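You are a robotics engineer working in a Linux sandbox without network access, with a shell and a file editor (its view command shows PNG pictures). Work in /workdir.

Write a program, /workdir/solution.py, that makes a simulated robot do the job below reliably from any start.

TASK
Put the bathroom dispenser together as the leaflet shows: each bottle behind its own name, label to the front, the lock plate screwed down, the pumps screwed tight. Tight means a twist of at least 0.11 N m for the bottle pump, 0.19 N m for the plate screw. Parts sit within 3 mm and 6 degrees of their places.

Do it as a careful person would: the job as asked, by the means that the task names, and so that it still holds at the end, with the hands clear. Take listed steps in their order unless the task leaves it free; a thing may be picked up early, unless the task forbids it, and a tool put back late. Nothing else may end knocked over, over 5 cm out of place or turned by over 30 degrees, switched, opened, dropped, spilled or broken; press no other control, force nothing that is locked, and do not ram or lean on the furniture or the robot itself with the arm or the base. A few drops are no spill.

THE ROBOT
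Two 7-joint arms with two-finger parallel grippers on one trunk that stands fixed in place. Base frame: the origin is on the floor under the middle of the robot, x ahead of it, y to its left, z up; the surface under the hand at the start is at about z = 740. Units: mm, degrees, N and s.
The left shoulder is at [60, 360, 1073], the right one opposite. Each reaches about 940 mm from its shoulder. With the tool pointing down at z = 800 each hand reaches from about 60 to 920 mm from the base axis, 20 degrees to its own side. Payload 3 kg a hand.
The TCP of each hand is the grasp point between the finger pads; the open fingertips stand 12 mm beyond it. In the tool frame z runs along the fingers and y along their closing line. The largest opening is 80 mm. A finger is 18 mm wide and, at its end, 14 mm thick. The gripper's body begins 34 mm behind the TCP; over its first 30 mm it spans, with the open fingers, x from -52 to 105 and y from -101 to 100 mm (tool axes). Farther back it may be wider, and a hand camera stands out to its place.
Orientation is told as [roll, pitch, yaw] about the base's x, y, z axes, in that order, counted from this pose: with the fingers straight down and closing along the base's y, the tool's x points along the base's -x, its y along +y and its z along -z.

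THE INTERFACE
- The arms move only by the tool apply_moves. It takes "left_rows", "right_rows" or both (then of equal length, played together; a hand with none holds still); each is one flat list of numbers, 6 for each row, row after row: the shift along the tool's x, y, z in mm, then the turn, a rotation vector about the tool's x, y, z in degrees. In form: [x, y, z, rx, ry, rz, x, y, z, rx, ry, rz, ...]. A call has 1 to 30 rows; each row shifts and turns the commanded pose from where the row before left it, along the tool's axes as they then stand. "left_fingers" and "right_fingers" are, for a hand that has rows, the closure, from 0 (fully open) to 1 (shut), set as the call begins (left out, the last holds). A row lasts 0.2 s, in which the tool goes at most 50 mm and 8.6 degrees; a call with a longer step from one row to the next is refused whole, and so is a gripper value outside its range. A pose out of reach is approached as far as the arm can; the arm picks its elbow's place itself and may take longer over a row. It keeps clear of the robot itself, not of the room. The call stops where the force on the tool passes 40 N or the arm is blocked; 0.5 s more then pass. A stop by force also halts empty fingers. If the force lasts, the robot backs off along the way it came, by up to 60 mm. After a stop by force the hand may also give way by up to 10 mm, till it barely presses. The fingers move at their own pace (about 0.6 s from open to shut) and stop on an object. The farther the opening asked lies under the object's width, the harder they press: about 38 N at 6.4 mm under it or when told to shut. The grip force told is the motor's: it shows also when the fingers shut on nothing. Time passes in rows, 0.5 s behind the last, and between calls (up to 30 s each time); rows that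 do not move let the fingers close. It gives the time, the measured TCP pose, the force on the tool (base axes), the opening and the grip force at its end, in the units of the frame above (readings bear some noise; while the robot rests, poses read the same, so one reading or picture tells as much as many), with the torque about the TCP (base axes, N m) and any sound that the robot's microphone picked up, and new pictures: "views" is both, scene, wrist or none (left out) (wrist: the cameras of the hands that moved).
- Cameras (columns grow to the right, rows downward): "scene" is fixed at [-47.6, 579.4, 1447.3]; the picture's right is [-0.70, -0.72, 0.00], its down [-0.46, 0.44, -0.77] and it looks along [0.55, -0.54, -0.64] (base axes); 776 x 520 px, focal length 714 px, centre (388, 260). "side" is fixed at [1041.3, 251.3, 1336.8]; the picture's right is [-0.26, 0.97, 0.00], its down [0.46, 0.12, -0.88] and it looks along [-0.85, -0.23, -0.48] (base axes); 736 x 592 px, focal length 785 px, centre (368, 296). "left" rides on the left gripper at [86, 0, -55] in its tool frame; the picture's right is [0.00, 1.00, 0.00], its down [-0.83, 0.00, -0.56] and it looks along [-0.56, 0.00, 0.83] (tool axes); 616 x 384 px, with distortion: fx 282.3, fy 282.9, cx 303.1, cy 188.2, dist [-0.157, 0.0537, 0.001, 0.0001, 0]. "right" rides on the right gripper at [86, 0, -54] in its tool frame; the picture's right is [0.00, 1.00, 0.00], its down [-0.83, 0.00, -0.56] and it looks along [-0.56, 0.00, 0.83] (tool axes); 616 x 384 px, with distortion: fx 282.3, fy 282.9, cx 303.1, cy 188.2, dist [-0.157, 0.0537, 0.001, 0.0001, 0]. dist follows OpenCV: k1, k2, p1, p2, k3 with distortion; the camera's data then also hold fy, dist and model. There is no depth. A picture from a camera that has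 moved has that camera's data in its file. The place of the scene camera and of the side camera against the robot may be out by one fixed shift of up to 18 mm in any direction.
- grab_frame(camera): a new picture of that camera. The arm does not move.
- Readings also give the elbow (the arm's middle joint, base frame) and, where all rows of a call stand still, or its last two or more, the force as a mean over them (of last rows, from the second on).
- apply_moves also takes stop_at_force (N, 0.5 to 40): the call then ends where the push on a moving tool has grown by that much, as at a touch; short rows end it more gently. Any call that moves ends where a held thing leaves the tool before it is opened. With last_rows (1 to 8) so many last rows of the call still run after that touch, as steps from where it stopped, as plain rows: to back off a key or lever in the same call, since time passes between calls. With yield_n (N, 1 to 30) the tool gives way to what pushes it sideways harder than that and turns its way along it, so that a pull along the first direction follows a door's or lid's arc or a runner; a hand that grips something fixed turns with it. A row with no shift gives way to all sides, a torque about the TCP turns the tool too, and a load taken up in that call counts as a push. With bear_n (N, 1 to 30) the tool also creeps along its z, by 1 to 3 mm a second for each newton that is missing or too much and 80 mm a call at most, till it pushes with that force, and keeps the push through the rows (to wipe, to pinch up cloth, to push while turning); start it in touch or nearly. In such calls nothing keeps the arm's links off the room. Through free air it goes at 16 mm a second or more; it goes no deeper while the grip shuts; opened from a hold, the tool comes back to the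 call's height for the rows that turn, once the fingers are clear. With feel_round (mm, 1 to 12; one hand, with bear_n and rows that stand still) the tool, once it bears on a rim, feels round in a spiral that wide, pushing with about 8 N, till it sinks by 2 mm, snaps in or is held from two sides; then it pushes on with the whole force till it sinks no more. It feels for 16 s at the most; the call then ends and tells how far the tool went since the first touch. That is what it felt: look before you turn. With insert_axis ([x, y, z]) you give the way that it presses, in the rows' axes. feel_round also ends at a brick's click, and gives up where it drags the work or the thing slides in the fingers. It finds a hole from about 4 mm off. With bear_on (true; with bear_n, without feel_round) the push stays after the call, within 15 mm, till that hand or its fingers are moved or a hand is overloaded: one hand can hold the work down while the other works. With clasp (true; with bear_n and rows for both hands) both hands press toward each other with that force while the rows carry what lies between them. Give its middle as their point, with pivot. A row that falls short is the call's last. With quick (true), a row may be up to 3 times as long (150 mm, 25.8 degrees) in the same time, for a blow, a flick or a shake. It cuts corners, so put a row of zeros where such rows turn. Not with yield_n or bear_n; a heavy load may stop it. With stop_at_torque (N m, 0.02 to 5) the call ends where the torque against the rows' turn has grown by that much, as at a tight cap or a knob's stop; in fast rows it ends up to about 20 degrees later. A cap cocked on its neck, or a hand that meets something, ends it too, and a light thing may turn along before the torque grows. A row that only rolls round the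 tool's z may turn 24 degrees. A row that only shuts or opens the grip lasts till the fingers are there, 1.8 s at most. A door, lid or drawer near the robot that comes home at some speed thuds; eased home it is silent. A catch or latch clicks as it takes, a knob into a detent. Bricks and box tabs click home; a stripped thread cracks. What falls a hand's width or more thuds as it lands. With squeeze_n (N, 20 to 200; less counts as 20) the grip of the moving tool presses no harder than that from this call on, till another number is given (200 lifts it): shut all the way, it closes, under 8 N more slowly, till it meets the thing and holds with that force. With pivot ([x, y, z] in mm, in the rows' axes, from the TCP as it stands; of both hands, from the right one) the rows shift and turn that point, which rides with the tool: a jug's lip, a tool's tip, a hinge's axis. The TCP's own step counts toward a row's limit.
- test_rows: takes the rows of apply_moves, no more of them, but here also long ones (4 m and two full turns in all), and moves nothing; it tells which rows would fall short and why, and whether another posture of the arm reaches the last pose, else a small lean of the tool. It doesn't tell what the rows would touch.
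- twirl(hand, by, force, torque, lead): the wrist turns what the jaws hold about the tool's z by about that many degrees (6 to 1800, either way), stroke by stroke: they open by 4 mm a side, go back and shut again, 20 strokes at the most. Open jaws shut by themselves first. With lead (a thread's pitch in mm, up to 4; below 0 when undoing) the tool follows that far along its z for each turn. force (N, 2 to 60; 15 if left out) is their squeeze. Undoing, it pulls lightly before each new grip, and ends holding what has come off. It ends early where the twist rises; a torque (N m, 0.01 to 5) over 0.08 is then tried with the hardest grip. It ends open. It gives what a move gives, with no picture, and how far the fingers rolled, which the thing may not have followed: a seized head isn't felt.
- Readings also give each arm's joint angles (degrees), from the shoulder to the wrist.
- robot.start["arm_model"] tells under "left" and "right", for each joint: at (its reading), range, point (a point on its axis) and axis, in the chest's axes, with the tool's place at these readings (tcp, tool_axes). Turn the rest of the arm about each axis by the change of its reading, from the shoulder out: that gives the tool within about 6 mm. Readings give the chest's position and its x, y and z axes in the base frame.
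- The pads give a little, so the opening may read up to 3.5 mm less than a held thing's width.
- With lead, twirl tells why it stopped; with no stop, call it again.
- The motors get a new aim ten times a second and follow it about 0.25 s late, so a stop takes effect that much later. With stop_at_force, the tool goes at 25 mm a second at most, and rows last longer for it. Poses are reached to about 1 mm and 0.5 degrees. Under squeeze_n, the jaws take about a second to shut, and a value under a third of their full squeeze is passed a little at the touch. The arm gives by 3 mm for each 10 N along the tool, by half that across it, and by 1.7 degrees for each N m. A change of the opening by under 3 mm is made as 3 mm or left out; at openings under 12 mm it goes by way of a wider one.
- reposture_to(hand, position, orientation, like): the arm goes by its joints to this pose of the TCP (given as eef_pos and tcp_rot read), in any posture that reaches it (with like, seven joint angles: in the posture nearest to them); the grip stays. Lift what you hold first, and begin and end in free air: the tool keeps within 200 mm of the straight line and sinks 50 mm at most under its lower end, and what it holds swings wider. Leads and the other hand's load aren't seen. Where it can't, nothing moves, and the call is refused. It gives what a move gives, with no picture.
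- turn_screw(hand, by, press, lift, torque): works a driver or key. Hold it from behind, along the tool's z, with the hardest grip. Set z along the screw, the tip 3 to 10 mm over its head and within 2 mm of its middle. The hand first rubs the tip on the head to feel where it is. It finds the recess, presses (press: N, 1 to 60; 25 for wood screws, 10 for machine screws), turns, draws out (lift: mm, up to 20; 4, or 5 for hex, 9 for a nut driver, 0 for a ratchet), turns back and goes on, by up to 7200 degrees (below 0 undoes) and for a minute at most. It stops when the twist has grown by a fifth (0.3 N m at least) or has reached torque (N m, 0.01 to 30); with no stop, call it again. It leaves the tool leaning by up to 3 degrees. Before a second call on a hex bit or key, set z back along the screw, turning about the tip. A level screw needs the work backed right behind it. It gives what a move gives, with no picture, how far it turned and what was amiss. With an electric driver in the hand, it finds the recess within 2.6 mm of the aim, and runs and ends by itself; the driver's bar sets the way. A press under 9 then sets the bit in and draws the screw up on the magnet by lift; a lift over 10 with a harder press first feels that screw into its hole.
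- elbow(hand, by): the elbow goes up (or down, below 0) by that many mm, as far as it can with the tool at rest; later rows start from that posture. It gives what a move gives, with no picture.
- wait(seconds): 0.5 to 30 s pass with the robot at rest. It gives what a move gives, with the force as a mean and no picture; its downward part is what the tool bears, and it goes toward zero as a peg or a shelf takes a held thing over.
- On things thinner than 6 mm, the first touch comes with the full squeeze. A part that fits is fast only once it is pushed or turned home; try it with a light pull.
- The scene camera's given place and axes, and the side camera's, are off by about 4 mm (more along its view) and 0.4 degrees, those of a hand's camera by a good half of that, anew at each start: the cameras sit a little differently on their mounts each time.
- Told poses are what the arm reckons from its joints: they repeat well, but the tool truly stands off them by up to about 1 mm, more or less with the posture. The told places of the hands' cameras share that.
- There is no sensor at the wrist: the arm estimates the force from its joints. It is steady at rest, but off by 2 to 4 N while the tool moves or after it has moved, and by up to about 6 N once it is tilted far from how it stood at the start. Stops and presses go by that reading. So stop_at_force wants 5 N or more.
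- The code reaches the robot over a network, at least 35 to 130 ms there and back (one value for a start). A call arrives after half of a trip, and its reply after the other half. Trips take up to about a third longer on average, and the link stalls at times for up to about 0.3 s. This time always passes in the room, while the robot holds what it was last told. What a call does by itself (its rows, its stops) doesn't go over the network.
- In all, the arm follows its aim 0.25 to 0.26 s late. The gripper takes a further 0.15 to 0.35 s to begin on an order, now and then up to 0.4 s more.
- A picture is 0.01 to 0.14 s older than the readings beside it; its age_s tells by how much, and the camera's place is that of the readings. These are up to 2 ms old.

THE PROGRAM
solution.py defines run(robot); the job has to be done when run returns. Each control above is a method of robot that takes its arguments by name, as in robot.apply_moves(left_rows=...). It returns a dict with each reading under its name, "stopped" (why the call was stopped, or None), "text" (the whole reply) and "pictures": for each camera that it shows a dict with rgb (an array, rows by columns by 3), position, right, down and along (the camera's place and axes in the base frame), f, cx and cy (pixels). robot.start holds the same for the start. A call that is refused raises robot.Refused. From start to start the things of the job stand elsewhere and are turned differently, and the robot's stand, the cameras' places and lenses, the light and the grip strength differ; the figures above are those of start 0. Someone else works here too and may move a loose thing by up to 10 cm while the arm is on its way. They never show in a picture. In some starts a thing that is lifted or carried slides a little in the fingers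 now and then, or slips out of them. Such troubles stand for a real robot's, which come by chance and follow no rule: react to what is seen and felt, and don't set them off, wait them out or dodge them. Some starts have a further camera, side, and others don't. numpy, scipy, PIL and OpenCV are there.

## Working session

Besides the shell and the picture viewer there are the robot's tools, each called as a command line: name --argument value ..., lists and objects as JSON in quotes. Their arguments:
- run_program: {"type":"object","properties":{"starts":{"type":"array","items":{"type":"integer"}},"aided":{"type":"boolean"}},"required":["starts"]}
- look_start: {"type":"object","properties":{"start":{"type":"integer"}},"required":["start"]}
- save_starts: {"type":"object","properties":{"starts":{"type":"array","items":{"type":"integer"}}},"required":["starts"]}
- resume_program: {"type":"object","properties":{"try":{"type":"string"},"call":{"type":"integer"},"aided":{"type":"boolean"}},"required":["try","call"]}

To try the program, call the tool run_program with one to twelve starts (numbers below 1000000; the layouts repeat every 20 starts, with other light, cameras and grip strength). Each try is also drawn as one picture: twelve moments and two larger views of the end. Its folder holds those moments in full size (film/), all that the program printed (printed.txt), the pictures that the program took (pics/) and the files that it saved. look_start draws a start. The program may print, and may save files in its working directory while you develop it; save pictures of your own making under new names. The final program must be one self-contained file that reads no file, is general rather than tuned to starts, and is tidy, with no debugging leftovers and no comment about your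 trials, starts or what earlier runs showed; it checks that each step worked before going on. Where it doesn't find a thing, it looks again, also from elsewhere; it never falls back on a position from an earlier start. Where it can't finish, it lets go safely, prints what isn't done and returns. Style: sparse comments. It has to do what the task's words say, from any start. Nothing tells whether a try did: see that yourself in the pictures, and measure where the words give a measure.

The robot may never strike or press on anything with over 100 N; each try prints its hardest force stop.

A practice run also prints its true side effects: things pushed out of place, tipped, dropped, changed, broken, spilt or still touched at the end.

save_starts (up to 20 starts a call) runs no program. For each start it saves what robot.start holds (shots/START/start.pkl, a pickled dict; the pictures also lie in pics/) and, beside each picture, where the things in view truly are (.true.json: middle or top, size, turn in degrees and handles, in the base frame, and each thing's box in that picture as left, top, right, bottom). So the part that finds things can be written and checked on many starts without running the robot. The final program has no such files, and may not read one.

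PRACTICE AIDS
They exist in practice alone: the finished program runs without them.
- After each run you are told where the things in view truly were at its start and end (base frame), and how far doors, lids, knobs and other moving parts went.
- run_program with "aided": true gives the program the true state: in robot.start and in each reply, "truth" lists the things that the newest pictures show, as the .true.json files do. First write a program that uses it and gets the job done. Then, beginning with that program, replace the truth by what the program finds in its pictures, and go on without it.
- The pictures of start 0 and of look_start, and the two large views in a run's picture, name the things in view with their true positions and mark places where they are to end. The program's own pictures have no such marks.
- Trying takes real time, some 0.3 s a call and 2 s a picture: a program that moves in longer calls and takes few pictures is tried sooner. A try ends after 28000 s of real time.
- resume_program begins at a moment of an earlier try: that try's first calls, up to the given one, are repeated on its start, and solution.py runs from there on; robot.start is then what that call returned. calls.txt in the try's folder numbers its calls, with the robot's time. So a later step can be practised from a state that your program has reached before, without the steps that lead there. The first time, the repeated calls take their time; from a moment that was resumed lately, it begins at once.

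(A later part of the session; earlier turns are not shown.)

```bash
cd /workdir/dev/src; cat a_head.py b_arm.py c_shapes.py
```

```text
"""Assembles the bathroom dispenser with two arms, guided by the hand cameras.

Lengths are in mm, angles in degrees. A pose is a pair (position, rotation matrix).
"""
import itertools
from collections import Counter, namedtuple
from contextlib import suppress
from functools import cached_property, lru_cache, partial

import cv2
import numpy as np
from scipy.spatial import ConvexHull
from scipy.spatial.transform import Rotation

X, Y, Z = np.eye(3)
DOWN = np.diag([-1.0, 1.0, -1.0])
STILL = [0.0] * 6


class Trouble(Exception):
    """A step did not go as planned."""


def vec(*values):
    return np.array(values, float)


def norm(v):
    return float(np.linalg.norm(v))


def unit(v):
    return v / np.linalg.norm(v, axis=-1, keepdims=True)


def wrap(angle, period=360.0):
    return (angle + period / 2) % period - period / 2


def spin(rotvec):
    return Rotation.from_rotvec(rotvec, degrees=True).as_matrix()


def rotvec_of(R):
    return Rotation.from_matrix(R).as_rotvec(degrees=True)


def heading(v):
    return float(np.degrees(np.arctan2(v[1], v[0])))


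def at_height(p, z):
    return vec(p[0], p[1], z)


def swing_between(a, b):
    """Rotation vector of the least turn that takes direction a to b."""
    axis = np.cross(a, b)
    return axis / max(norm(axis), 1e-9) * np.degrees(np.arctan2(norm(axis), a @ b))


def pointing(yaw, pitch=0.0):
    """Tool pointing down at this yaw, then tipped about its own closing line."""
    return spin(Z * yaw) @ spin(Y * pitch) @ DOWN


def swing_twist(R):
    swing = swing_between(-Z, R[:, 2])
    return swing, heading((spin(-swing) @ R @ DOWN)[:, 0])


def upright(p, yaw=0.0):
    return vec(*p), spin(Z * yaw)


def compose(a, b):
    return a[0] + a[1] @ b[0], a[1] @ b[1]


def inverse(a):
    return -a[1].T @ a[0], a[1].T


def carry(pose, points):
    return pose[0] + np.asarray(points) @ pose[1].T


def raised(pose, height):
    return pose[0] + Z * height, pose[1]


def drawn(tool, distance):
    """A tool's pose, moved up as steeply as it can without moving along its closing line."""
    p, R = tool
    return p + unit(Z - R[2, 1] * R[:, 1]) * distance, R


def backed(pose, distance):
    return pose[0] - pose[1][:, 2] * distance, pose[1]


def lattice(xs, ys, zs):
    return np.array(list(itertools.product(*map(np.atleast_1d, (xs, ys, zs)))), float)


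def ring(centre, radius, n=24):
    angle = np.arange(n) * 2 * np.pi / n
    return vec(*centre) + radius * np.column_stack([np.cos(angle), np.sin(angle), np.zeros(n)])


# ---------------------------------------------------------------- motion

class Chain:
    """Kinematics of one arm, for many poses at once."""
    STRETCHED = 30.0

    def __init__(self, model, chest):
        self.at = np.radians(model["at"])
        self.low, self.high = np.radians(model["range"]).T
        self.point = np.array(model["point"]) + chest
        self.axis = unit(np.array(model["axis"]))
        self.tcp = np.array(model["tcp"]) + chest
        self.tool = Rotation.from_matrix(np.array(model["tool_axes"]).T).as_matrix()

    def forward(self, q):
        R, t = np.tile(np.eye(3), (len(q), 1, 1)), np.zeros((len(q), 3))
        points, axes = [], []
        for j in range(7):
            points.append(R @ self.point[j] + t)
            axes.append(R @ self.axis[j])
            R = R @ Rotation.from_rotvec((q[:, j] - self.at[j])[:, None] * self.axis[j]).as_matrix()
            t = points[-1] - R @ self.point[j]
        return R @ self.tcp + t, R @ self.tool, np.stack(points, 1), np.stack(axes, 1)

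    def solve(self, p, R, seed, steps=30):
        """Joint angles near the seed, their least distance from a limit (-1 if none), the elbows."""
        q = np.radians(seed)
        for _ in range(steps):
            tip, tool, points, axes = self.forward(q)
            error = np.hstack([(p - tip) / 300, Rotation.from_matrix(R @ tool.transpose(0, 2, 1)).as_rotvec()])
            J = np.concatenate([np.cross(axes, tip[:, None] - points) / 300, axes], 2)
            step = (J @ np.linalg.solve(J.transpose(0, 2, 1) @ J + 1e-3 * np.eye(6), error[..., None]))[..., 0]
            step *= np.minimum(1, 0.5 / (np.abs(step).max(1, keepdims=True) + 1e-9))
            q = np.clip(q + step, self.low, self.high)
        room = np.degrees(np.minimum(q - self.low, self.high - q).min(1))
        room = np.minimum(room, np.degrees(q[:, 3]) - self.STRETCHED)
        return np.degrees(q), np.where(np.linalg.norm(error, axis=1) < 0.004, room, -1), points[:, 3]


class Arm:
    WRIST_MID = -45.0

    def __init__(self, link, name):
        self.link, self.name = link, name
        self.side = 1 if name == "left" else -1
        self.chain = Chain(link.now["arm_model"][name], vec(*link.now["chest position"]))
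        self.shoulder = self.chain.point[0]
        self.aim = self.pose
        self.aim_known = True

    def read(self, key):
        return self.link.now[f"{self.name}_{key}"]

    @property
    def pose(self):
        R = Rotation.from_euler("xyz", self.read("tcp_rot"), degrees=True).as_matrix() @ DOWN
        return vec(*self.read("eef_pos")), R

    @property
    def width(self):
        return self.read("width")

    def bearing(self, p, R):
        return heading(p - 207 * R[:, 2] - self.shoulder)

    def wrist_angle(self, p, R, near=WRIST_MID):
        """Rough angle of the last joint at this pose, with the elbow up."""
        return near + wrap(self.side * (swing_twist(R)[1] - self.bearing(p, R)) - near)

    def yaw_for(self, p, wrist):
        return heading(p - self.shoulder) + self.side * wrist

    def seed(self, p, R):
        return [-self.side * self.bearing(p, R), 5, 0, 115, 0, 60, self.wrist_angle(p, R)]

    def room(self, poses):
        """How far the joints stay from their limits at each pose; -1 if out of reach."""
        p, R = (np.array(v) for v in zip(*poses))
        return self.chain.solve(p, R, np.array([self.seed(*pose) for pose in poses]))[1]

    def path(self, start, goal, wrist, step, turn):
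        """Poses along a straight line, turning the way that the wrist has room for."""
        (p0, R0), (p1, R1) = start, goal
        (s0, t0), (s1, t1) = swing_twist(R0), swing_twist(R1)
        twist = wrap(t1 - t0)
        if abs(twist) > 25:
            change = self.wrist_angle(p1, R1) - self.wrist_angle(p0, R0, wrist)
            change = self.side * change + wrap(self.bearing(p1, R1) - self.bearing(p0, R0))
            twist = change + wrap(twist - change)
        n = max(1, int(np.ceil(max(norm(p1 - p0) / step, norm([twist, *(s1 - s0)]) / turn))))
        while True:
            poses = [(p0 + f * (p1 - p0), spin(s0 + f * (s1 - s0)) @ pointing(t0 + f * twist)) for f in np.arange(n + 1) / n]
            if max(norm(rotvec_of(a[1].T @ b[1])) for a, b in zip(poses, poses[1:])) <= turn + 0.01:
                return poses, wrist + self.side * twist
            n += 1

    def rows(self, goals, step=45.0, turn=8.4):
        rows, pose, wrist = [], self.aim, self.read("joint angles")[6]
        for goal in goals:
            poses, wrist = self.path(pose, goal, wrist, step, turn)
            if rows:
                rows.append(STILL)
            rows += [[*(a[1].T @ (b[0] - a[0])), *rotvec_of(a[1].T @ b[1])] for a, b in zip(poses, poses[1:])]
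            pose = goal
        return rows

    def play(self, rows, opening=None, **options):
        """Runs rows and keeps track of the commanded pose. Returns why they were stopped, or None."""
        if opening is not None:
            options[f"{self.name}_fingers"] = float(np.clip(1 - opening / 80, 0, 1))
        pivot = vec(*options.get("pivot", (0, 0, 0)))
        if "pivot" in options:
            options["pivot"] = pivot.tolist()
        for i in range(0, len(rows), 30):
            batch = rows[i:i + 30]
            reply = self.link.call("apply_moves", **{f"{self.name}_rows": [float(v) for r in batch for v in r]}, **options)
            p, R = self.aim
            for row in batch:
                turned = R @ spin(row[3:])
                p, R = p + R @ (vec(*row[:3]) + pivot) - turned @ pivot, turned
            self.aim = p, R
            short = "out of reach" in reply["text"]
            if reply["stopped"] or short or "bear_n" in options:
                self.aim, self.aim_known = self.pose, False
            if reply["stopped"] or short:
                return reply["stopped"] or "out of reach"
        return None

    def go(self, *goals, step=45.0, turn=8.4, rest=0, **options):
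        """Moves through free air."""
        why = self.play(self.rows(goals, step, turn) + [STILL] * rest, **options)
        if why:
            raise Trouble(f"the {self.name} arm was stopped: {why}")
        (p, R), (true_p, true_R) = self.aim, self.pose
        share = 0.3 if self.aim_known else 1.0
        self.aim = p + share * (true_p - p), R @ spin(share * rotvec_of(R.T @ true_R))
        self.aim_known = True

    def shift(self, by, **options):
        self.go((self.aim[0] + by, self.aim[1]), **options)

    def settle(self, pose, local=(0, 0, 0), tolerance=0.45):
        """Repeats the move to a pose till this point of the tool is where it should be."""
        for _ in range(4):
            self.go(pose, step=10.0)
            error = carry(pose, local) - carry(self.pose, local)
            if norm(error[:2]) < tolerance and abs(error[2]) < 2 * tolerance:
                break

    def sink(self, pose, force=10.0, step=5.0):
        """Moves gently to a pose. Returns whether it touched something on the way."""
        return bool(self.play(self.rows([pose], step, 2.0), stop_at_force=force))

    def grip(self, opening, squeeze=None):
        self.play([STILL], opening, **({"squeeze_n": squeeze} if squeeze else {}))
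        return self.width

    def roll(self, angle, step=23.0, **options):
        n = int(np.ceil(abs(angle) / step))
        return self.play([[0, 0, 0, 0, 0, angle / n]] * n, **options)

    def press(self, force, rows=3):
        """Bears on what is under the tool. Returns the height at which it rests."""
        self.play([STILL] * rows, bear_n=force)
        return self.pose[0][2]

    def twirl(self, angle, pitch):
        self.link.call("twirl", hand=self.name, by=angle, force=20, lead=pitch)
        self.aim, self.aim_known = self.pose, False

    def unwind(self, p, R):
        """Goes to a pose in free air with the elbow up."""
        q, room, _ = self.chain.solve(p[None], R[None], np.array([self.seed(p, R)]))
        angles = Rotation.from_matrix(R @ DOWN).as_euler("xyz", degrees=True)
        self.link.call("reposture_to", hand=self.name, position=p.tolist(), orientation=angles.tolist(), like=q[0].tolist())
        self.aim, self.aim_known = self.pose, False


class Link:
    """The robot's controls, and the latest readings."""

    def __init__(self, robot):
        self.robot, self.now = robot, robot.start

    def call(self, control, **arguments):
        try:
            self.now = getattr(self.robot, control)(**arguments)
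        except self.robot.Refused as refusal:
            raise Trouble(f"{control} was refused: {refusal}")
        return self.now


# ---------------------------------------------------------------- shapes

class Solid:
    """A convex piece of a thing. Its tone tells whether it is lighter (1) or darker (-1) than what is round it."""

    def __init__(self, corners, colour=None, tone=0, outlined=True):
        self.corners, self.colour, self.tone, self.outlined = np.array(corners, float), colour, tone, outlined
        planes = np.unique(ConvexHull(self.corners).equations.round(4), axis=0)
        self.normals, self.offsets = planes[:, :3], planes[:, 3]

    def distance(self, points):
        return (points @ self.normals.T + self.offsets).max(-1)

    def crossed(self, origin, points, far=1.0, grow=0.0):
        """Whether the rays from the origin to the points (times `far`) pass through it."""
        height = self.normals @ origin + self.offsets - grow
        slope = (points - origin) @ self.normals.T
        t = -height / np.where(np.abs(slope) < 1e-9, 1e-9, slope)
        enter, leave = np.where(slope < -1e-9, t, -np.inf).max(1), np.where(slope > -1e-9, t, np.inf).min(1)
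        return np.maximum(enter, 0) < np.minimum(leave, far)

    def surface(self, spacing):
        low, high = self.corners.min(0), self.corners.max(0)
        points = lattice(*[np.linspace(a, b, int((b - a) / spacing) + 2) for a, b in zip(low, high)])
        points = points[np.abs(self.distance(points)) < 0.6 * spacing]
        heights = points @ self.normals.T + self.offsets
        points = points - heights.max(1)[:, None] * self.normals[heights.argmax(1)]
        return np.vstack([self.corners, points[self.distance(points) < 0.5]])


def block(xs, ys, zs, *look, **options):
    return Solid(lattice(xs, ys, zs), *look, **options)


def rod(profile, *look, at=(0, 0), **options):
    """A solid of revolution along z from (z, radius) pairs."""
    return Solid(np.vstack([ring((*at, z), r) for z, r in profile]), *look, **options)


# How a thing can rest: its tilt, the height of its origin, the yaws that look different.
Stance = namedtuple("Stance", "tilt height yaws")
# The tool's pose in the thing's frame, the opening on the way there, the width then held. A rough grasp only serves to
# shift a thing. Where the shutting fingers drag the thing into line, `start` is the tool's pose before that.
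Grasp = namedtuple("Grasp", "pose opening width cost rough start", defaults=[0.0, False, None])
# Grasps across a fallen thing, at a station on its axis and drawn back from it. A lean above zero is toward its top.
Side = namedtuple("Side", "station opening width leans back", defaults=[(0,), 0.0])
# How far a thing may be off its expected pose: three shifts, three turns.
FLAT = vec(20, 20, 0, 0, 0, 20)
ROUND = vec(20, 20, 0, 0, 0, 0)
ASKEW = vec(20, 20, 8, 8, 8, 20)
FIRM = vec(0.7, 0.2, 0.3, 0.1, 0.3, 0.3)
SLID = vec(3, 0.2, 3, 0.2, 4, 0.3)
IN_OTHER_HAND = vec(4, 3, 4, 0.5, 4, 0.5)


class Model:
    """Solids, rims (closed lines with the tone inside them) and spots (colour, weight, points)."""

    def __init__(self, solids, rims=(), spots=(), stances=(), grasps=(), sides=(), squeeze=40, spacing=6.0,
                 standing=FLAT, in_hand=(SLID,), rolls=(0,)):
        self.solids, self.rims, self.spots, self.stances = solids, rims, spots, stances
        self.grasps, self.sides, self.squeeze, self.spacing = grasps, sides, squeeze, spacing
        self.standing, self.in_hand, self.rolls = standing, in_hand, rolls
        self.corners = np.vstack([solid.corners for solid in solids])
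        self.middle = (self.corners.min(0) + self.corners.max(0)) / 2

    @cached_property
    def tumbles(self):
        """The stances in which it can come down on other things, or beside the board."""
        tilt, _, yaws = self.stances[-1]
        along = np.eye(3)[np.ptp(self.corners @ tilt.T, axis=0).argmax()]
        stances = []
        for pitch, roll in itertools.product((0, 9, -9, 19, -19, 30, -30, 42, -42, 56, -56, 75, -75), self.rolls):
            R = spin(np.cross(along, Z) * pitch) @ spin(along * roll) @ tilt
            lowest = -(self.corners @ R[2]).min() - BOARD_THICKNESS
            heights = np.arange(lowest, 165 - self.middle @ R[2], 10 + 4 * bool(pitch))
            stances += [Stance(R, height, range(yaws.start, yaws.stop, max(yaws.step, 5))) for height in heights]
        return stances

    @cached_property
    def cloud(self):
        return np.vstack([solid.surface(self.spacing) for solid in self.solids])


class Thing:
    """A model at a pose. The pose is kept in the frame of the hand or thing that carries it, if any."""

    def __init__(self, model, pose, name="", found=True, carrier=None):
        self.model, self.local, self.name, self.found, self.carrier = model, pose, name, found, carrier
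        self.match, self.doubted = 0.0, None

    @property
    def pose(self):
        return compose(self.carrier.pose, self.local) if self.carrier else self.local

    @pose.setter
    def pose(self, pose):
        self.local = compose(inverse(self.carrier.pose), pose) if self.carrier else pose

    def pass_to(self, carrier):
        pose, self.carrier = self.pose, carrier
        self.pose = pose

    @property
    def held(self):
        return isinstance(self.carrier, Arm)

    @property
    def crosswise(self):
        return self.held and self.carrier.grasp.rough

    def rides_on(self, other):
        return isinstance(self.carrier, Thing) and (self.carrier is other or self.carrier.rides_on(other))

    @property
    def p(self):
        return self.pose[0]

    @property
    def R(self):
        return self.pose[1]

    @property
    def yaw(self):
        return heading(self.R[:, 0])

    @property
    def lies(self):
        return abs(self.R[2, 2]) < 0.7

    @property
    def fallen(self):
        """Whether it has to be stood up before it can be used."""
        return self.crosswise if self.held else self.R[2, 2] < 0.9

    @property
    def tipped(self):
        """Whether it rests on its side, and is to be gripped across."""
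        return bool(self.fallen and self.model.sides)

    @property
    def middle(self):
        return carry(self.pose, self.model.middle)

    @property
    def corners(self):
        return carry(self.pose, self.model.corners)

    @property
    def marks(self):
        """A few points all over it."""
        cloud = self.model.cloud
        return carry(self.pose, cloud[np.linspace(0, len(cloud) - 1, 40).astype(int)])

    def at(self, *local):
        return carry(self.pose, vec(*local))

    def seat(self, *local, yaw=0.0):
        """A place on it, which moves with it."""
        return Thing(None, upright(local, yaw), carrier=self)

    def contains(self, points, depth):
        local = carry(inverse(self.pose), points)
        return any(solid.distance(local).min() < -depth for solid in self.model.solids)

    def hides(self, origin, points, grow=0.0):
        back = inverse(self.pose)
        origin, points = carry(back, origin), carry(back, points)
        return np.any([solid.crossed(origin, points, grow=grow) for solid in self.model.solids], axis=0)


def rectangle(half_x, half_y, z):
    return vec((1, 1, 0), (-1, 1, 0), (-1, -1, 0), (1, -1, 0)) * (half_x, half_y, 0) + Z * z


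def border(half_x, half_y, z, n=(5, 12)):
    return np.vstack([lattice(np.linspace(-half_x, half_x, n[0]), (-half_y, half_y), z),
                      lattice((-half_x, half_x), np.linspace(-half_y, half_y, n[1]), z)])


def from_above(points, yaws, opening, width):
    """Grasps in the order of their points and yaws, the earlier ones preferred."""
    return [Grasp((vec(*p), pointing(yaw)), opening, width, i + 0.3 * (j // 2))
            for i, p in enumerate(points) for j, yaw in enumerate(yaws)]


FINGERTIP = 12.0
FINGER_ENDS = lattice((-9.5, 9.5), (-25, 25), FINGERTIP)
PALM = Solid(np.vstack([lattice((-19, 19), (-102, 102), (-110, -39)), lattice((-18, 18), (-97, 97), -34),
                        ring((0, 0, -97), 32, 8)]))
HAND_BODY = [block((-53, -19), (-16, 16), (-81, -45)), block((75, 108), (-13, 13), (-83, -47)),
             Solid(np.vstack([lattice(20, (-8, 8), (-102, -86)), lattice(80, (-8, 8), (-78, -62))])),
             rod([(-300, 62), (-150, 62), (-108, 46)]), block((-25, 25), (-88, 0), (-155, -108))]


@lru_cache(None)
def gripper(opening, whole=True):
    solids, inner = [], opening / 2
    for side in (1, -1):
        solids.append(block((-9.5, 9.5), (side * inner, side * (inner + 14.5)), (-8, FINGERTIP)))
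        solids.append(Solid(np.vstack([lattice((-10, 10), (side * inner, side * (inner + 15)), -4),
                                       lattice((-11, 11), (side * (inner + 6), side * (inner + 29)), -34)])))
    return Model(solids + [PALM] + HAND_BODY * whole, spacing=10.0)


STEEL, SHINY = 2, 3
LEVEL = np.eye(3)
TABLE_HEIGHT, BOARD_THICKNESS = 740.0, 10.0
BOARD_HALF = vec(140, 340)
STANDS = ((-70, -205), (-30, -295), (60, -225))
STAND_HEIGHT = 110.0
SCREW_HOLES = ((-100, 85), (-100, 145))
BLOCK_HEIGHT = 16.0
REST_HEIGHT = 12.0
POCKETS = (70.0, 0.0, -70.0)
POCKET_FLOOR, POCKET_RIM = 12.0, 38.0
POSTS = (122.0, -122.0)
POST_HEIGHT = 122.0
PLATE_THICKNESS = 5.0
BOTTLE_HEIGHT = 134.0

FIXTURES = Model(
    [rod([(0, 12), (STAND_HEIGHT, 12)], "grey", at=at) for at in STANDS]
    + [block((-112, -88), (73, 157), (0, BLOCK_HEIGHT), "wood")]
    + [block((-45, 5), (y - 5, y + 5), (0, REST_HEIGHT), "wood", outlined=False) for y in (-90, 90)], spacing=4.0)

BOARD = Model(
    FIXTURES.solids + [block((-140, 140), (-340, 340), (-BOARD_THICKNESS, 0), "board")],
    spots=[("wood", 1.0, border(132, 332, 0)), ("wood", -1.0, border(152, 352, 0))],
    stances=[Stance(LEVEL, 0, range(-32, 33, 4))])

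LEAFLET = Model([Solid(np.vstack([lattice((152, 162), (-300, 300), -10), lattice((280, 290), (-300, 300), 260)]))],
                spacing=14.0)

HOLDER = Model(
    [block((-42, 42), (-136.3, 136.3), (4, 10.5), "dark", -1)]
    + [block((-30, 30), (y - 30, y + 30), (10.5, POCKET_RIM), "dark", -1, outlined=False) for y in POCKETS]
    + [rod([(10.5, 8), (POST_HEIGHT, 8)], "grey", at=(0, y), outlined=False) for y in POSTS],
    rims=[(ring((0, y, POST_HEIGHT), 8.2), 1) for y in POSTS],
    spots=[("dark", 1.0, border(36, 130, 11)), ("dark", -1.0, border(50, 144, 4))],
    stances=[Stance(LEVEL, 0, range(-90, 90, 3))])
POST_TOP = Model([rod([(-2, 8), (0, 8)], outlined=False)], rims=[(ring((0, 0, 0), 8.2), 1), (ring((0, 0, 0), 2.7, 12), -1)])
NAME_TAG = lattice(-30, np.arange(-22, 23, 2), (16, 19, 22, 25))

PLATE = Model(
    [block((-22, 22), (-134, 134), (0, PLATE_THICKNESS), "light", outlined=False)],
    rims=[(rectangle(22, 134, PLATE_THICKNESS), SHINY)]
    + [(ring((0, y, PLATE_THICKNESS), 13), -1) for y in POCKETS]
    + [(ring((0, y, PLATE_THICKNESS), 2.75, 12), -1) for y in POSTS],
    spots=[("light", 0.9, border(18, 130, 6)), ("grey", 0.1, border(18, 130, 6)), ("light", -0.6, border(28, 140, 6)),
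           ("light", -0.4, np.vstack([ring((0, y, 6), 7, 4) for y in POCKETS]))],
    stances=[Stance(LEVEL, height, range(-90, 90, 3)) for height in (REST_HEIGHT, 0)],
    grasps=from_above([(0, 0, 10), (0, 0, 12.7)], (90, -90), 60, 44)
    + [Grasp((vec(0, y, z), spin(X * lean) @ pointing(yaw)), 60, 44, abs(y) / 50 + abs(lean) / 20, True)
       for y in (0, 35, -35, 70, -70, 105, -105) for z, lean in ((8, 0), (12.7, 0), (8, 35), (8, -35)) for yaw in (90, -90)]
    + [Grasp((vec(-19 * np.sin(np.radians(roll)), y, 2.5), spin(Y * -roll) @ pointing(yaw)), 24, 5, 2 + abs(y) / 50, True)
       for y in (35, -35, 105, -105) for roll in (90, -90) for yaw in (90, -90)],
    in_hand=(FIRM, SLID), rolls=(0, 25, -25, 55, -55, 90))
HOLE = Model([rod([(-1, 5), (0, 5)], outlined=False)], rims=[(ring((0, 0, 0), 2.9, 16), -1)])


def bottle_model(colour):
    walls = [lattice((-a, a), (-b, b), (2.5, 107)) for a, b in ((24.8, 23), (23, 24.8))]
    body = np.vstack(walls + [rectangle(23, 23, z) for z in (0, 109)])
    return Model(
        [Solid(body, colour), rod([(109, 12.3), (BOTTLE_HEIGHT, 12.3)], colour)],
        rims=[(ring((0, 0, BOTTLE_HEIGHT), 8.9), -1)],
        spots=[(colour, 0.6, border(20, 20, 102, (3, 3))), (colour, 0.4, border(20, 20, 24, (3, 3))),
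               (colour, -0.4, border(32, 32, 102, (4, 4))), (colour, -0.4, border(32, 32, 24, (4, 4)))],
        stances=[Stance(LEVEL, 0, range(0, 90, 6)), Stance(spin(Y * 90), 25, range(0, 360, 6))],
        grasps=from_above([(0, 0, 104)], (90, -90, 0, 180), 66, 50), rolls=(0, 30, -30),
        sides=[Side(95, 66, 50, (45, 35, 55), 10), Side(60, 66, 50, (0, 25, -25), 14), Side(25, 66, 50, (0, -25), 14)])


BOTTLES = {name: bottle_model(colour)
           for name, colour in (("shampoo", "orange"), ("shower gel", "green"), ("lotion", "light"))}
MOUTH = Model([rod([(-2, 12.3), (0, 12.3)], outlined=False)], rims=[(ring((0, 0, 0), 8.9), -1)])
SIDES = (0, 90, 180, 270)
LABEL = lattice(-25, np.arange(-17, 18), np.arange(43, 86)).reshape(35, 43, 3)

# A pump's origin is where its collar is gripped, and its nozzle points along -x.
PUMP_STANDING, PUMP_LOOSE, PUMP_TIGHT = 3.0, 9.5, 3.0
PUMP_TUBE = 108.0
PUMP_PITCH, PUMP_TURNS = 3.0, 2
NOZZLE = Model([block((-29.5, -10), (-3.5, 3.5), (21, 28))])
PUMP = Model(
    [rod([(17, 10.5), (27.7, 10.5), (29, 9)], "dark", -1), rod([(3, 5), (17, 5)], "grey", outlined=False),
     rod([(-16, 16.5), (2, 16.5), (3, 15.3)], "dark", -1), rod([(-36, 7.25), (-16, 7.25)], "light", 1),
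     rod([(-PUMP_TUBE, 2.75), (-36, 2.75)], "light", 1), block((-29.5, 0), (-3.5, 3.5), (21, 28), "dark", -1)],
    spots=[("dark", 0.4, lattice((-12, 0, 12), 0, (-12, -2))), ("grey", 0.3, lattice((-6, 6), 0, (20, 26))),
           ("dark", 0.2, lattice((-19, -22, -25, -28), 0, 24.5)), ("grey", 0.6, lattice(0, 0, np.arange(-104, -20, 8))),
           ("grey", -0.4, lattice((-9, 9), 0, np.arange(-104, -40, 16))), ("dark", -0.5, lattice((-24, 24), 0, (-12, -2)))],
    stances=[Stance(spin(Y * 90) @ spin(Z * roll), 16.5, range(0, 360, 3)) for roll in (115, -115)],
    grasps=from_above([(0, 0, 0)], (0, 180, 20, 200, -20, 160), 50, 33)
    + [Grasp((0 * Z, spin(Y * lean) @ pointing(yaw)), 50, 33, lean / 8) for lean in (15, 25) for yaw in (0, 180)],
    sides=[Side(-5, 50, 33, (45, 35, 55, 0), 3)],
    squeeze=30, spacing=4.0, standing=ROUND, in_hand=(FIRM, SLID), rolls=(0, 115, 230))

# A screw's origin is the top of its head.
SCREW_LENGTH, SCREW_HEAD, SCREW_LOOSE = 16.0, 4.0, 9.0
SCREW_PITCH = 0.8
SCREW = Model(
    [rod([(-SCREW_HEAD, 4.5), (-0.6, 4.5), (0, 4)], "steel"),
     rod([(-SCREW_LENGTH, 1.6), (1 - SCREW_LENGTH, 2.3), (-SCREW_HEAD, 2.3)], "steel", STEEL)],
    rims=[(ring((0, 0, 0), 4.3), STEEL)],
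    spots=[("steel", 0.5, lattice(0, (-3, 0, 3), -2)), ("steel", 0.5, lattice(0, 0, (-6, -10, -14))),
           ("steel", -0.5, lattice(0, (-6, 6), (-10, -14))),
           ("steel", -0.5, vec((0, 0, 4), (0, 8, -2), (0, -8, -2), (0, 0, -20)))],
    stances=[Stance(tilt, level + height, yaws) for level in (0, BLOCK_HEIGHT)
             for tilt, height, yaws in ((LEVEL, SCREW_LENGTH, (0, 90)), (spin(Y * 78), 5.2, range(0, 360, 12)))],
    grasps=from_above([(0, 0, 8.7)], [yaw + half for yaw in range(0, 180, 30) for half in (0, 180)], 20, 9),
    sides=[Side(3.5, 20, 9, back=7)], squeeze=30, spacing=2.0, standing=ROUND, in_hand=(vec(2, 0.2, 0.3, 0, 0, 0), SLID))

# The driver's origin is the end of its handle, which is a little flatter along x.
DRIVER_TIP = vec(0, 0, 204)
DRIVER = Model(
    [Solid(rod(profile).corners * (0.94, 1, 1), *look) for profile, *look in (
        ([(0, 9), (4, 14.3), (11, 16.5), (17.5, 16.7)], "yellow"), ([(17.5, 16.7), (48, 16.5), (78, 13)], "dark", -1),
        ([(78, 13), (96, 13.5), (102, 10.5), (105.5, 7.5)], "yellow"))]
    + [rod([(105.5, 2.7), (197.5, 2.7), (DRIVER_TIP[2], 0.3)], "grey")],
    spots=[("yellow", 0.4, lattice(0, (-8, 0, 8), (6, 13))), ("yellow", 0.4, lattice(0, (-6, 0, 6), (86, 98))),
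           ("dark", 0.4, lattice(0, (-8, 8), (32, 50, 68))), ("grey", 0.3, lattice(0, 0, np.arange(115, 200, 12))),
           ("dark", -0.3, lattice(0, (-24, 24), (32, 50, 68)))],
    stances=[Stance(spin(Y * 92.8), 16.8, range(0, 360, 3))],
    grasps=[Grasp((Z * 26, spin(Z * roll)), 56, 30) for roll in (90, 270)],
    sides=[Side(92, 50, 27, (0, 20, -20), 1)], squeeze=60, spacing=4.0)
BIT = Model([rod([(-40, 2.7), (-10.5, 2.7)], tone=-1), rod([(-10.5, 2.7), (-6.5, 2.7), (-0.5, 0.3)], tone=-1)])
```

```bash
cd /workdir/dev/src; cat d_vision.py f_finder.py
```

```text
# ---------------------------------------------------------------- vision

# log(green / red) and log(blue / green), counted from the board's wood
HUES = {"wood": (0, 0), "shadow": (-0.08, -0.15), "plain": (0.21, 0.37), "table": (0.41, 0.28),
        "green": (0.66, 0.15), "orange": (-0.17, -0.42), "yellow": (0.15, -0.24)}
PAD_THICKNESS = 9.4
GOOD_MATCH, SURE_MATCH = 0.45, 0.72
PRINTED = 0.09
NEAR, WIDE = (6, 4, 3, 2, 2), (12, 9, 6, 4, 3, 2, 2)


def ramp(value, low, high):
    return np.clip((value - low) / (high - low), 0, 1)


def sample(image, pixels):
    shape = pixels.shape[:-1]
    flat = np.float32(pixels).reshape(-1, 2)
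    pad = np.vstack([flat, np.zeros((256 - len(flat) % 256, 2), np.float32)]).reshape(-1, 256, 2)
    values = cv2.remap(image, pad, None, cv2.INTER_LINEAR, borderMode=cv2.BORDER_REPLICATE)
    return values.reshape(-1, *image.shape[2:])[:len(flat)].reshape(shape + image.shape[2:])


def camera_pose(picture):
    axes = np.column_stack([picture[k] for k in ("right", "down", "along")])
    return vec(*picture["position"]), Rotation.from_matrix(axes).as_matrix()


class Lens:
    """One hand's camera, with what is learned about it: the error of its mount, and how it sees the wood."""

    def __init__(self, picture, tool):
        self.mount = compose(inverse(tool), camera_pose(picture))
        self.focal, self.centre = vec(picture["f"], picture.get("fy", picture["f"])), vec(picture["cx"], picture["cy"])
        self.distortion = picture.get("dist", [0] * 5)
        self.size = vec(*picture["rgb"].shape[1::-1])
        self.error = np.zeros(6)
        self.wood = None

    def project(self, local):
        depth = np.maximum(local[..., 2], 0.4 * np.linalg.norm(local, axis=-1))
        x, y = local[..., 0] / depth, local[..., 1] / depth
        k1, k2, p1, p2, k3 = self.distortion
        r2 = x * x + y * y
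        gain = 1 + r2 * (k1 + r2 * (k2 + r2 * k3))
        x, y = x * gain + 2 * p1 * x * y + p2 * (r2 + 2 * x * x), y * gain + p1 * (r2 + 2 * y * y) + 2 * p2 * x * y
        return np.stack([x, y], -1) * self.focal + self.centre


class Sight:
    """What a hand's camera takes in with the tool at a pose. `moving` maps things in the way to their poses."""

    def __init__(self, lens, tool, opening, moving):
        self.lens, self.opening = lens, opening
        self.hand = Thing(gripper(round(opening), False), tool)
        self.moving = {thing: Thing(thing.model, pose) for thing, pose in moving.items()}

    @property
    def eye(self):
        return compose(compose(self.hand.pose, self.lens.mount), (self.lens.error[:3], spin(self.lens.error[3:])))

    def project(self, points):
        origin, axes = self.eye
        return self.lens.project((points - origin) @ axes)

    def framed(self, pixels, margin=3):
        return np.all((pixels > margin) & (pixels < self.lens.size - margin), axis=-1)

    def blinds(self, others, subject=None):
        moving = [copy for thing, copy in self.moving.items() if thing is not subject]
        return [self.hand, *moving, *(thing for thing in others if thing is not subject)]

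    def sees(self, points, others=(), subject=None, grow=1.0):
        seen, origin = self.framed(self.project(points)), self.eye[0]
        for thing in self.blinds(others, subject):
            if seen.any():
                seen[seen] = ~thing.hides(origin, points[seen], grow)
        return seen


class View(Sight):
    """A picture, with a map for each colour."""

    def __init__(self, picture, lens, tool, opening, moving):
        super().__init__(lens, (tool[0], camera_pose(picture)[1] @ lens.mount[1].T), opening, moving)
        smooth = cv2.GaussianBlur(np.float32(picture["rgb"]), (0, 0), 0.8) + 3
        red, green, blue = smooth.transpose(2, 0, 1)
        warm = (green > 0.6 * red) & (green < 0.88 * red) & (blue > 0.45 * green) & (blue < 0.78 * green) & (red > 50)
        if lens.wood is None or warm.mean() > 0.2:
            lens.wood = np.median(smooth[warm], axis=0) if warm.any() else vec(150, 115, 74)
        self.rgb = np.float32(smooth / lens.wood[1])
        logs = np.log(smooth / lens.wood)
        self.shade = np.float32(logs[..., 1])
        a, b = logs[..., 1] - logs[..., 0], logs[..., 2] - logs[..., 1]
        cost = np.stack([2 * (a - u) ** 2 + (b - v) ** 2 for u, v in HUES.values()]) / 0.04
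        odds = np.exp(cost.min(0) - cost)
        black, hues = ramp(-self.shade, 1.1, 1.5), dict(zip(HUES, odds / odds.sum(0)))
        maps = {name: share * (1 - black) for name, share in hues.items()}
        maps["steel"] = hues["plain"] + hues["table"]
        maps["wood"] += maps.pop("shadow")
        maps["dark"] = np.maximum(maps["plain"] * ramp(-self.shade, 0.0, 0.5), black)
        maps["light"] = maps["plain"] * ramp(self.shade, -0.3, 0.15)
        maps["grey"] = maps["plain"] + black
        self.maps = {name: np.float32(share) for name, share in maps.items()}

    def open_area(self, others, colour, level):
        """Where the picture can show a colour at a height: not behind known things, nor in front of like ones."""
        area = np.ones(self.shade.shape, np.uint8)
        for thing in self.blinds(others):
            for solid in thing.model.solids:
                corners = carry(thing.pose, solid.corners)
                if not alike(solid.colour, colour):
                    if corners[:, 2].max() < level:
                        continue
                    corners[:, 2] = np.maximum(corners[:, 2], level)
                pixels = self.project(np.vstack([corners, (corners + corners[::-1]) / 2]))
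                if solid is not PALM and self.framed(pixels, -150).any():
                    cv2.fillConvexPoly(area, cv2.convexHull(np.int32(pixels)), 0)
        return np.float32(cv2.erode(area, np.ones((3, 3), np.uint8)))


def alike(colour, other):
    pair = {colour, other}
    return colour in (None, other) or pair <= {"light", "grey", "dark", "steel"} and pair != {"light", "dark"}


def share_of(colour, points, views, others=(), subject=None):
    """The colour's share at those of the points that the views show."""
    shares = [sample(view.maps[colour], view.project(points))[view.sees(points, others, subject)] for view in views]
    return np.concatenate(shares)


def lettering(view, points):
    """How much dark print a grid of points shows."""
    patch = sample(view.shade, view.project(points))
    return float(np.percentile(cv2.morphologyEx(patch, cv2.MORPH_BLACKHAT, np.ones((9, 9))), 92))


def search(model, stances, views, centre, half, others, fineness=50):
    """Slides the model's spots over the level plane through `centre`. Returns three (score, pose) for each stance."""
    colours, weights, points = zip(*[(colour, weight / len(points), point)
                                     for colour, weight, points in model.spots for point in points])
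    radius = np.linalg.norm(points, axis=1).max()
    cell = float(np.clip(radius / fineness, 1.5, 5))
    pad = int(radius / cell) + 2
    nx, ny = (2 * int(h / cell) + 1 for h in half)
    grid = lattice(np.arange(nx + 2 * pad) - nx // 2 - pad, np.arange(ny + 2 * pad) - ny // 2 - pad, 0) * cell
    grid = grid.reshape(nx + 2 * pad, -1, 3) + centre

    @lru_cache(None)
    def layer(colour, z):
        total, count = 0.03, 0.1
        for view in views:
            pixels = view.project(grid + Z * z)
            seen = sample(view.open_area(others, colour, centre[2] + z), pixels) * view.framed(pixels)
            total, count = total + seen * sample(view.maps[colour], pixels), count + seen
        return np.float32(total / count)

    found = []
    for tilt, height, yaws in stances:
        tilted = np.array(points) @ tilt.T
        layers = [np.float32(weight) * layer(colour, 3 * round((height + z) / 3)) for colour, weight, z in zip(colours, weights, tilted[:, 2])]
        scores = np.zeros((len(yaws), nx, ny), np.float32)
        for score, yaw in zip(scores, yaws):
            for values, (i, j) in zip(layers, np.int32(np.rint(pad + tilted @ spin(Z * yaw)[:2].T / cell)).tolist()):
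                score += values[i:i + nx, j:j + ny]
        top = scores.max(0)
        found.append([])
        for _ in range(3):
            i, j = np.unravel_index(top.argmax(), top.shape)
            found[-1].append((top[i, j], (grid[i + pad, j + pad] + Z * height, spin(Z * yaws[scores[:, i, j].argmax()]) @ tilt)))
            cv2.circle(top, (int(j), int(i)), 4, -9, -1)
    return found


def outline(thing, view, others=()):
    """Visible points of a thing's edges in its own frame, their outward directions in the picture, their tones."""
    pose = thing.pose
    to_camera = compose(inverse(view.eye), pose)
    eye = inverse(to_camera)[0]
    loops = [(rim, tone, None) for rim, tone in thing.model.rims]
    for solid in thing.model.solids:
        local = carry(to_camera, solid.corners)
        if solid.outlined and local[:, 2].min() > 5:
            hull = cv2.convexHull(np.float32(1000 * local[:, :2] / local[:, 2:]), returnPoints=False)[:, 0]
            loops.append((solid.corners[hull], solid.tone, solid))
    found = [(np.zeros((0, 3)), np.zeros((0, 2)), np.zeros(0))]
    for loop, tone, owner in loops:
        loop = np.vstack([loop, loop[:1]])
        pixels = view.lens.project(carry(to_camera, loop))
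        run = np.concatenate([[0], np.cumsum(np.linalg.norm(np.diff(pixels, axis=0), axis=1))])
        n = int(np.clip(run[-1] / 3, 16, 150))
        marks = (np.arange(n) + 0.5) / n * run[-1]
        points, before, after = (np.column_stack([np.interp((marks + d) % run[-1], run, loop[:, k]) for k in range(3)])
                                 for d in (0, -1, 1))
        along = unit(view.lens.project(carry(to_camera, after)) - view.lens.project(carry(to_camera, before)) + 1e-9)
        turning = np.sign(np.sum(pixels[:-1, 0] * pixels[1:, 1] - pixels[1:, 0] * pixels[:-1, 1]))
        keep = np.ones(n, bool)
        for solid in thing.model.solids:
            if solid is not owner:
                same = owner is not None and solid.colour == owner.colour
                keep &= ~solid.crossed(eye, points, far=9 if same else 1, grow=0.6 if same else -0.3)
        found.append((points[keep], turning * along[keep, ::-1] * (1, -1), np.full(keep.sum(), tone)))
    points, outward, tones = (np.concatenate(column) for column in zip(*found))
    seen = view.sees(carry(pose, points), others, thing)
    return points[seen], outward[seen], tones[seen]


def seams(view):
    """The outline of the lines where the black pads meet the fingers."""
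    y = view.opening / 2 + PAD_THICKNESS
    points = np.vstack([lattice(np.linspace(-7, 6, 16), (-y, y), -5), lattice(9, (-y, y), np.linspace(-3, 8, 16))])
    ahead = points + np.repeat([X, -Z], 32, axis=0)
    along = unit(view.project(carry(view.hand.pose, ahead)) - view.project(carry(view.hand.pose, points)))
    across = along[:, ::-1] * (1, -1)
    return points, across * np.sign(across[:, :1] * points[:, 1:2]), -np.ones(len(points))


def nearest_edges(view, pixels, outward, tones, reach):
    """For each outline point: how far off the likeliest edge lies, and how strong it is."""
    steps = np.arange(-reach - 1, reach + 1.01, 0.5)
    profiles = [sample(image, pixels[:, None] + steps[:, None] * outward[:, None]) for image in (view.rgb, view.maps["steel"])]
    drop, steel = (profile[:, :-2] - profile[:, 2:] for profile in profiles)
    contrast = np.linalg.norm(drop, axis=-1)
    kinds = {1: 1.3 * drop[..., 2], -1: -0.8 * (drop[..., 0] + drop[..., 1]), STEEL: steel + contrast / 4,
             SHINY: np.maximum(1.3 * drop[..., 2], 0.4 * steel + contrast / 4)}
    strength = np.select([tones[:, None] == tone for tone in kinds], list(kinds.values()), contrast)
    left, middle, right = strength[:, :-2], strength[:, 1:-1], strength[:, 2:]
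    peaks = np.where((middle >= left) & (middle >= right), np.maximum(middle, 0), 0)
    k = (np.sqrt(peaks) * np.exp(-0.5 * (steps[2:-2] / reach) ** 2)).argmax(1)
    rows = np.arange(len(k))
    left, middle, right = left[rows, k], middle[rows, k], right[rows, k]
    between = np.clip((right - left) / (2 * (2 * middle - left - right) + 1e-6), -0.5, 0.5)
    return steps[2:-2][k] + 0.5 * between, peaks[rows, k]


def fit(thing, views, others=(), play=FLAT, frame=LEVEL, reaches=NEAR, lens=None):
    """Moves a thing till its edges lie on those in the views. Returns how well they match, from 0 to 1.

    `play` is how far it may shift and turn along the frame's axes. With `lens`, that one's mount is corrected too.
    """
    p, R = thing.pose
    spread = np.concatenate([play, [2, 2, 4, 0.3, 0.3, 0.3] if lens else []])
    free = np.flatnonzero(spread)
    x = np.concatenate([np.zeros(6), lens.error if lens else []])

    def misses(x):
        thing.pose = p + frame @ x[:3], spin(frame @ x[3:6]) @ R
        if lens:
            lens.error = x[6:].copy()
        return np.concatenate([((view.project(carry(owner.pose, points)) - edges) * outward).sum(1)
                               for owner, view, points, outward, edges in pairs])

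    for reach in reaches:
        seen = [(thing, view, *outline(thing, view, others)) for view in views]
        count = sum(len(entry[2]) for entry in seen)
        if lens:
            seen += [(view.hand, view, *seams(view)) for view in views]
        pairs, weights = [], []
        for owner, view, points, outward, tones in seen:
            world = carry(owner.pose, points)
            near = 170 / np.linalg.norm(world - view.eye[0], axis=1, keepdims=True)
            pixels, zoom = view.project(world), np.clip(near, 1, 3 if owner is thing else 1)
            offset, strength = nearest_edges(view, pixels, outward * zoom, tones, reach)
            pairs.append((owner, view, points, outward / zoom, pixels + offset[:, None] * outward * zoom))
            weights.append(ramp(strength, 0.02, 0.10))
        weights, miss = np.concatenate(weights), misses(x)
        J = np.column_stack([(misses(x + 0.01 * np.eye(len(x))[k]) - miss) / 0.01 for k in free])
        step, stiffness = np.zeros(len(free)), spread[free] ** -2.0
        for _ in range(6):
            w = weights / (1 + ((miss + J @ step) / (0.3 * reach)) ** 2)
            step = -np.linalg.solve(J.T * w @ J + np.diag(stiffness), J.T * w @ miss + stiffness * x[free])
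        x[free] += step
        good = weights * (np.abs(misses(x)) < 1.2)
    colours = [share for colour, weight, points in thing.model.spots if weight > 0
               for share in share_of(colour, carry(thing.pose, points), views, others, thing)]
    thing.match = good[:count].sum() / max(count, 10) * ramp((sum(colours) + 0.3) / (len(colours) + 1), 0.08, 0.3)
    return thing.match


def centre_of(model, guess, view, name):
    """Where the round top of a post or a neck is."""
    top = Thing(model, upright(guess), name)
    if fit(top, [view], (), vec(4, 4, 0, 0, 0, 0)) < GOOD_MATCH:
        raise Trouble(f"the {name} does not show where it should")
    return top.p


# ---------------------------------------------------------------- finding things

class Finder:
    """Knows the parts of the job, and finds them with the hands' cameras."""

    def __init__(self, link):
        self.scene = scene = Scene()
        self.hands = self.right, self.left = Hand(link, "right", scene), Hand(link, "left", scene)
        self.left.other, self.right.other = self.right, self.left
        self.board = scene.board
        self.holder, self.plate = scene.add(HOLDER, "holder"), scene.add(PLATE, "lock plate")
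        self.driver = scene.add(DRIVER, "screwdriver")
        self.bottles = [scene.add(model, f"{name} bottle") for name, model in BOTTLES.items()]
        self.screws = [scene.add(SCREW, "screw") for _ in POSTS]
        self.pumps = [scene.add(PUMP, "pump") for _ in POCKETS]
        self.pocket, self.labelled = {}, set()

    def survey(self):
        for hand in self.hands:
            hand.park()
        self.find_board()
        for hand, zones in ((self.right, [(-220, self.pumps)]),
                            (self.left, [(230, self.bottles), (70, [self.driver, *self.screws])])):
            self.calibrate(hand)
            views = []
            for y, things in zones:
                centre = self.board.at(0, y, 0)
                views += self.scan(hand, centre)
                for thing in things:
                    thing.pose = upright(centre)
                    self.spot(thing, views, centre, (160, 190))
            for bottle in self.bottles:
                if bottle.found and not bottle.lies and self.scene.refit(bottle, views) > GOOD_MATCH:
                    self.judge_label(bottle, views)
        self.read_tags()

    def overview(self, hand, at):
        hand.other.park()
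        hand.reach(hand.viewpoint(at, 470, 0, 22))
        return hand.view()

    def find_board(self):
        for hand, y in ((self.right, -80), (self.left, 120), (self.right, -250), (self.left, -40)):
            centre = vec(480, y, self.scene.floor)
            views = [self.overview(hand, centre)]
            if self.spot(self.board, views, centre, (220, 260)):
                self.scene.fixtures.found = self.scene.leaflet.found = True
                if all(self.spot(thing, views, self.board.p, (150, 340)) for thing in (self.holder, self.plate)):
                    return
        raise Trouble("the board with the holder and the plate was not found")

    def calibrate(self, hand):
        """Corrects the camera's mount from views of the plate from opposite sides."""
        for _ in range(3):
            views = [self.overview(hand, self.plate.p)]
            if self.scene.refit(self.plate, views) < GOOD_MATCH / 2:
                self.spot(self.plate, views, self.board.p, (150, 340))
            for yaw in (0, -170 * hand.side):
                hand.reach(hand.viewpoint(self.plate.at(20, 0, 10), 240, yaw))
                views.append(hand.view())
            height = self.plate.p[2]
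            if fit(self.plate, views, self.scene.resting(), FLAT + vec(0, 0, 5, 0, 0, 0), LEVEL,
                   (8, 6, 4, 3, 2, 2, 2), hand.lens) > GOOD_MATCH:
                rise = (self.plate.p[2] - height) * (1 if hand is self.right else 0.5)
                self.plate.pose = at_height(self.plate.p, height), self.plate.R
                self.scene.floor += rise
                for thing in (self.board, *self.scene.things):
                    if not thing.carrier:
                        thing.pose = thing.p + Z * rise, thing.R
                for thing in (self.board, self.holder):
                    self.scene.refit(thing, views)
                return
            hand.lens.error = np.zeros(6)
        raise Trouble(f"the {hand.name} camera did not show the plate clearly")

    def read_tags(self):
        """Gives each bottle the pocket whose name tag has its colour."""
        tags = {y: carry(self.holder.pose, NAME_TAG + (-0.5, y, 0)) for y in POCKETS}
        hand = self.looker(self.holder.p)
        views = [hand.look_at(np.vstack(list(tags.values())), self.holder, facing=-self.holder.R[:, 0])]
        share = {(bottle, y): share_of(bottle.model.solids[0].colour, tags[y], views).mean()
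                 for bottle in self.bottles for y in POCKETS}
        order = max(itertools.permutations(POCKETS), key=lambda ys: sum(share[pair] for pair in zip(self.bottles, ys)))
        self.pocket = dict(zip(self.bottles, order))

    def looker(self, point):
        """The hand that is to look at a point. The other one makes room."""
        hand = min(self.hands, key=lambda h: norm(point - h.shoulder) + 250 * bool(h.load) + 0.2 * norm(point - h.aim[0]))
        hand.other.park()
        return hand

    def scan(self, hand, centre):
        area = centre + lattice(np.linspace(-120, 120, 5), np.linspace(-100, 100, 5), 15)
        views = []
        for _ in range(3):
            views.append(hand.look_at(area, unlike=views, distances=(280, 330)))
        return views

    def seats(self, thing):
        """The places made for a thing."""
        if thing in self.pumps:
            seats = [self.board.seat(*at, STAND_HEIGHT + PUMP_STANDING) for at in STANDS]
            return seats + [bottle.seat(0, 0, BOTTLE_HEIGHT + PUMP_LOOSE) for bottle in self.bottles
                            if bottle.carrier is self.holder]
        if thing in self.screws:
            seats = [self.board.seat(*at, BLOCK_HEIGHT + SCREW_HEAD) for at in SCREW_HOLES]
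            return seats + [self.plate.seat(0, y, PLATE_THICKNESS + SCREW_LOOSE) for y in POSTS if self.plate.carrier is self.holder]
        if thing in self.bottles:
            return [self.holder.seat(0, y, POCKET_FLOOR) for y in POCKETS]
        return [self.holder.seat(0, 0, POST_HEIGHT)] if thing is self.plate else []

    def is_free(self, place, thing):
        """Whether no other thing of this kind is at the place."""
        return not any(other.model is thing.model and norm(other.p - place.p) < 9 for other in self.scene.resting(thing))

    def can_rest(self, thing, others):
        """Whether a loose thing's pose is borne by something, and not inside anything."""
        above = self.scene.over_ground(thing.corners)
        borne = above < 5 or Obstacles(others).clearance(thing.model, thing.pose) < 5
        return borne and above > -14 and not any(other.contains(thing.marks, 3) for other in others)

    def spot(self, thing, views, centre, half=(160, 140), tumbled=False):
        """Searches the views for a thing: in its seats, on the board, perhaps askew. Returns whether it shows."""
        best = GOOD_MATCH, thing.carrier, thing.local
        thing.found = False
        self.labelled.discard(thing)
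        others = [other for other in self.scene.resting() if not other.rides_on(thing)]
        look = partial(search, thing.model, views=views, centre=at_height(centre, self.scene.floor), half=half, others=others)

        def guesses():
            seats = [seat for seat in self.seats(thing) if np.all(np.abs(seat.p - centre)[:2] < half)]
            yield [(seat.carrier, seat.pose) for seat in seats if self.is_free(seat, thing)], False
            for rank in zip(*look(thing.model.stances)):
                yield [(None, pose) for _, pose in rank], False
            if tumbled:
                ranked = sorted(itertools.chain(*look(thing.model.tumbles, fineness=30)), key=lambda entry: -entry[0])
                yield [(None, pose) for _, pose in ranked[:24]], True

        for poses, askew in guesses():
            for thing.carrier, pose in poses:
                thing.pose = pose
                if askew:
                    match = fit(thing, views, others, ASKEW, reaches=WIDE) - 0.1
                else:
                    match = self.scene.refit(thing, views)
                if match > best[0] and self.is_free(thing, thing) and (
                        norm(thing.p - pose[0]) < 12 if thing.carrier else self.can_rest(thing, others)):
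                    best, thing.found = (match, thing.carrier, thing.local), True
            if best[0] > SURE_MATCH:
                break
        thing.match, thing.carrier, thing.local = best
        return thing.found

    def confirm(self, thing, hand=None):
        """Looks at a thing where it should be. Returns whether it is there."""
        hand, views = hand or self.looker(thing.p), []
        for _ in range(2):
            views.append(hand.look_at(thing.marks, thing, views))
            if self.scene.shows(thing, views[-1:]):
                return True
        return False

    def find(self, thing):
        if thing.held or thing.found and self.confirm(thing):
            return
        thing.found = False
        zones = sorted((self.board.at(0, y, 0) for y in (-220, 0, 220)), key=lambda zone: norm(zone - thing.p))
        for centre in [at_height(thing.middle, self.scene.floor), *zones]:
            if self.spot(thing, self.scan(self.looker(centre), centre), centre, tumbled=thing is not self.holder) and self.confirm(thing):
                return
        thing.found = False
        raise Trouble(f"the {thing.name} was not found")

    def read_nozzle(self, pump):
        """Looks down on a standing pump. Returns how far it is turned from where it was thought to point."""
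        hand, views = self.looker(pump.p), []
        for _ in range(2):
            views.append(hand.look_at(ring(pump.at(0, 0, 25), 28), pump, views, distances=(180,), pitches=(12, 5)))
        if not self.scene.shows(pump, views):
            raise Trouble("the pump is not where it was")
        nozzles = [Thing(NOZZLE, (pump.p, spin(Z * yaw))) for yaw in range(0, 360, 4)]
        for nozzle in nozzles:
            fit(nozzle, views, (), vec(0, 0, 0, 0, 0, 2), reaches=(2, 2))
        before, pump.pose = pump.yaw, max(nozzles, key=lambda nozzle: nozzle.match).pose
        return wrap(pump.yaw - before)

    def faces(self, bottle, views):
        """For each side of a bottle that the views show, how much print it bears."""
        found = {}
        for yaw, view in itertools.product(SIDES, views):
            pose = compose(bottle.pose, upright((0, 0, 0), yaw))
            points = carry(pose, LABEL)
            few = points[::4, ::4].reshape(-1, 3)
            facing = unit(few.mean(0) - view.eye[0]) @ pose[1][:, 0]
            if facing > 0.3 and view.sees(few, self.scene.resting(), bottle).mean() > 0.9:
                found[yaw] = max(found.get(yaw, 0), lettering(view, points))
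        return found

    def judge_label(self, bottle, views):
        """Turns a bottle's frame so that the label is on its -x side, if the views tell. Returns the unseen sides."""
        faces = self.faces(bottle, views)
        unseen = [yaw for yaw in SIDES if yaw not in faces]
        printed = max(faces.values(), default=0) > PRINTED
        if printed or len(unseen) <= 1:
            yaw = max(faces, key=faces.get) if printed or not unseen else unseen[0]
            bottle.pose = compose(bottle.pose, upright((0, 0, 0), yaw))
            self.labelled.add(bottle)
        return unseen

    def look_at_side(self, bottle, yaw):
        pose = compose(bottle.pose, upright((0, 0, 0), yaw))
        points = carry(pose, LABEL[::6, ::6].reshape(-1, 3))
        return self.looker(bottle.p).look_at(points, bottle, facing=-pose[1][:, 0])

    def read_label(self, bottle):
        views, unseen = [], SIDES
        for yaw in sorted(SIDES, key=lambda yaw: abs(wrap(bottle.yaw + yaw - 180))):
            if bottle not in self.labelled and yaw in unseen:
                views.append(self.look_at_side(bottle, yaw))
                unseen = self.judge_label(bottle, views)
        if bottle not in self.labelled:
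            bottle.pose = compose(bottle.pose, upright((0, 0, 0), unseen[0]))
            self.labelled.add(bottle)
```

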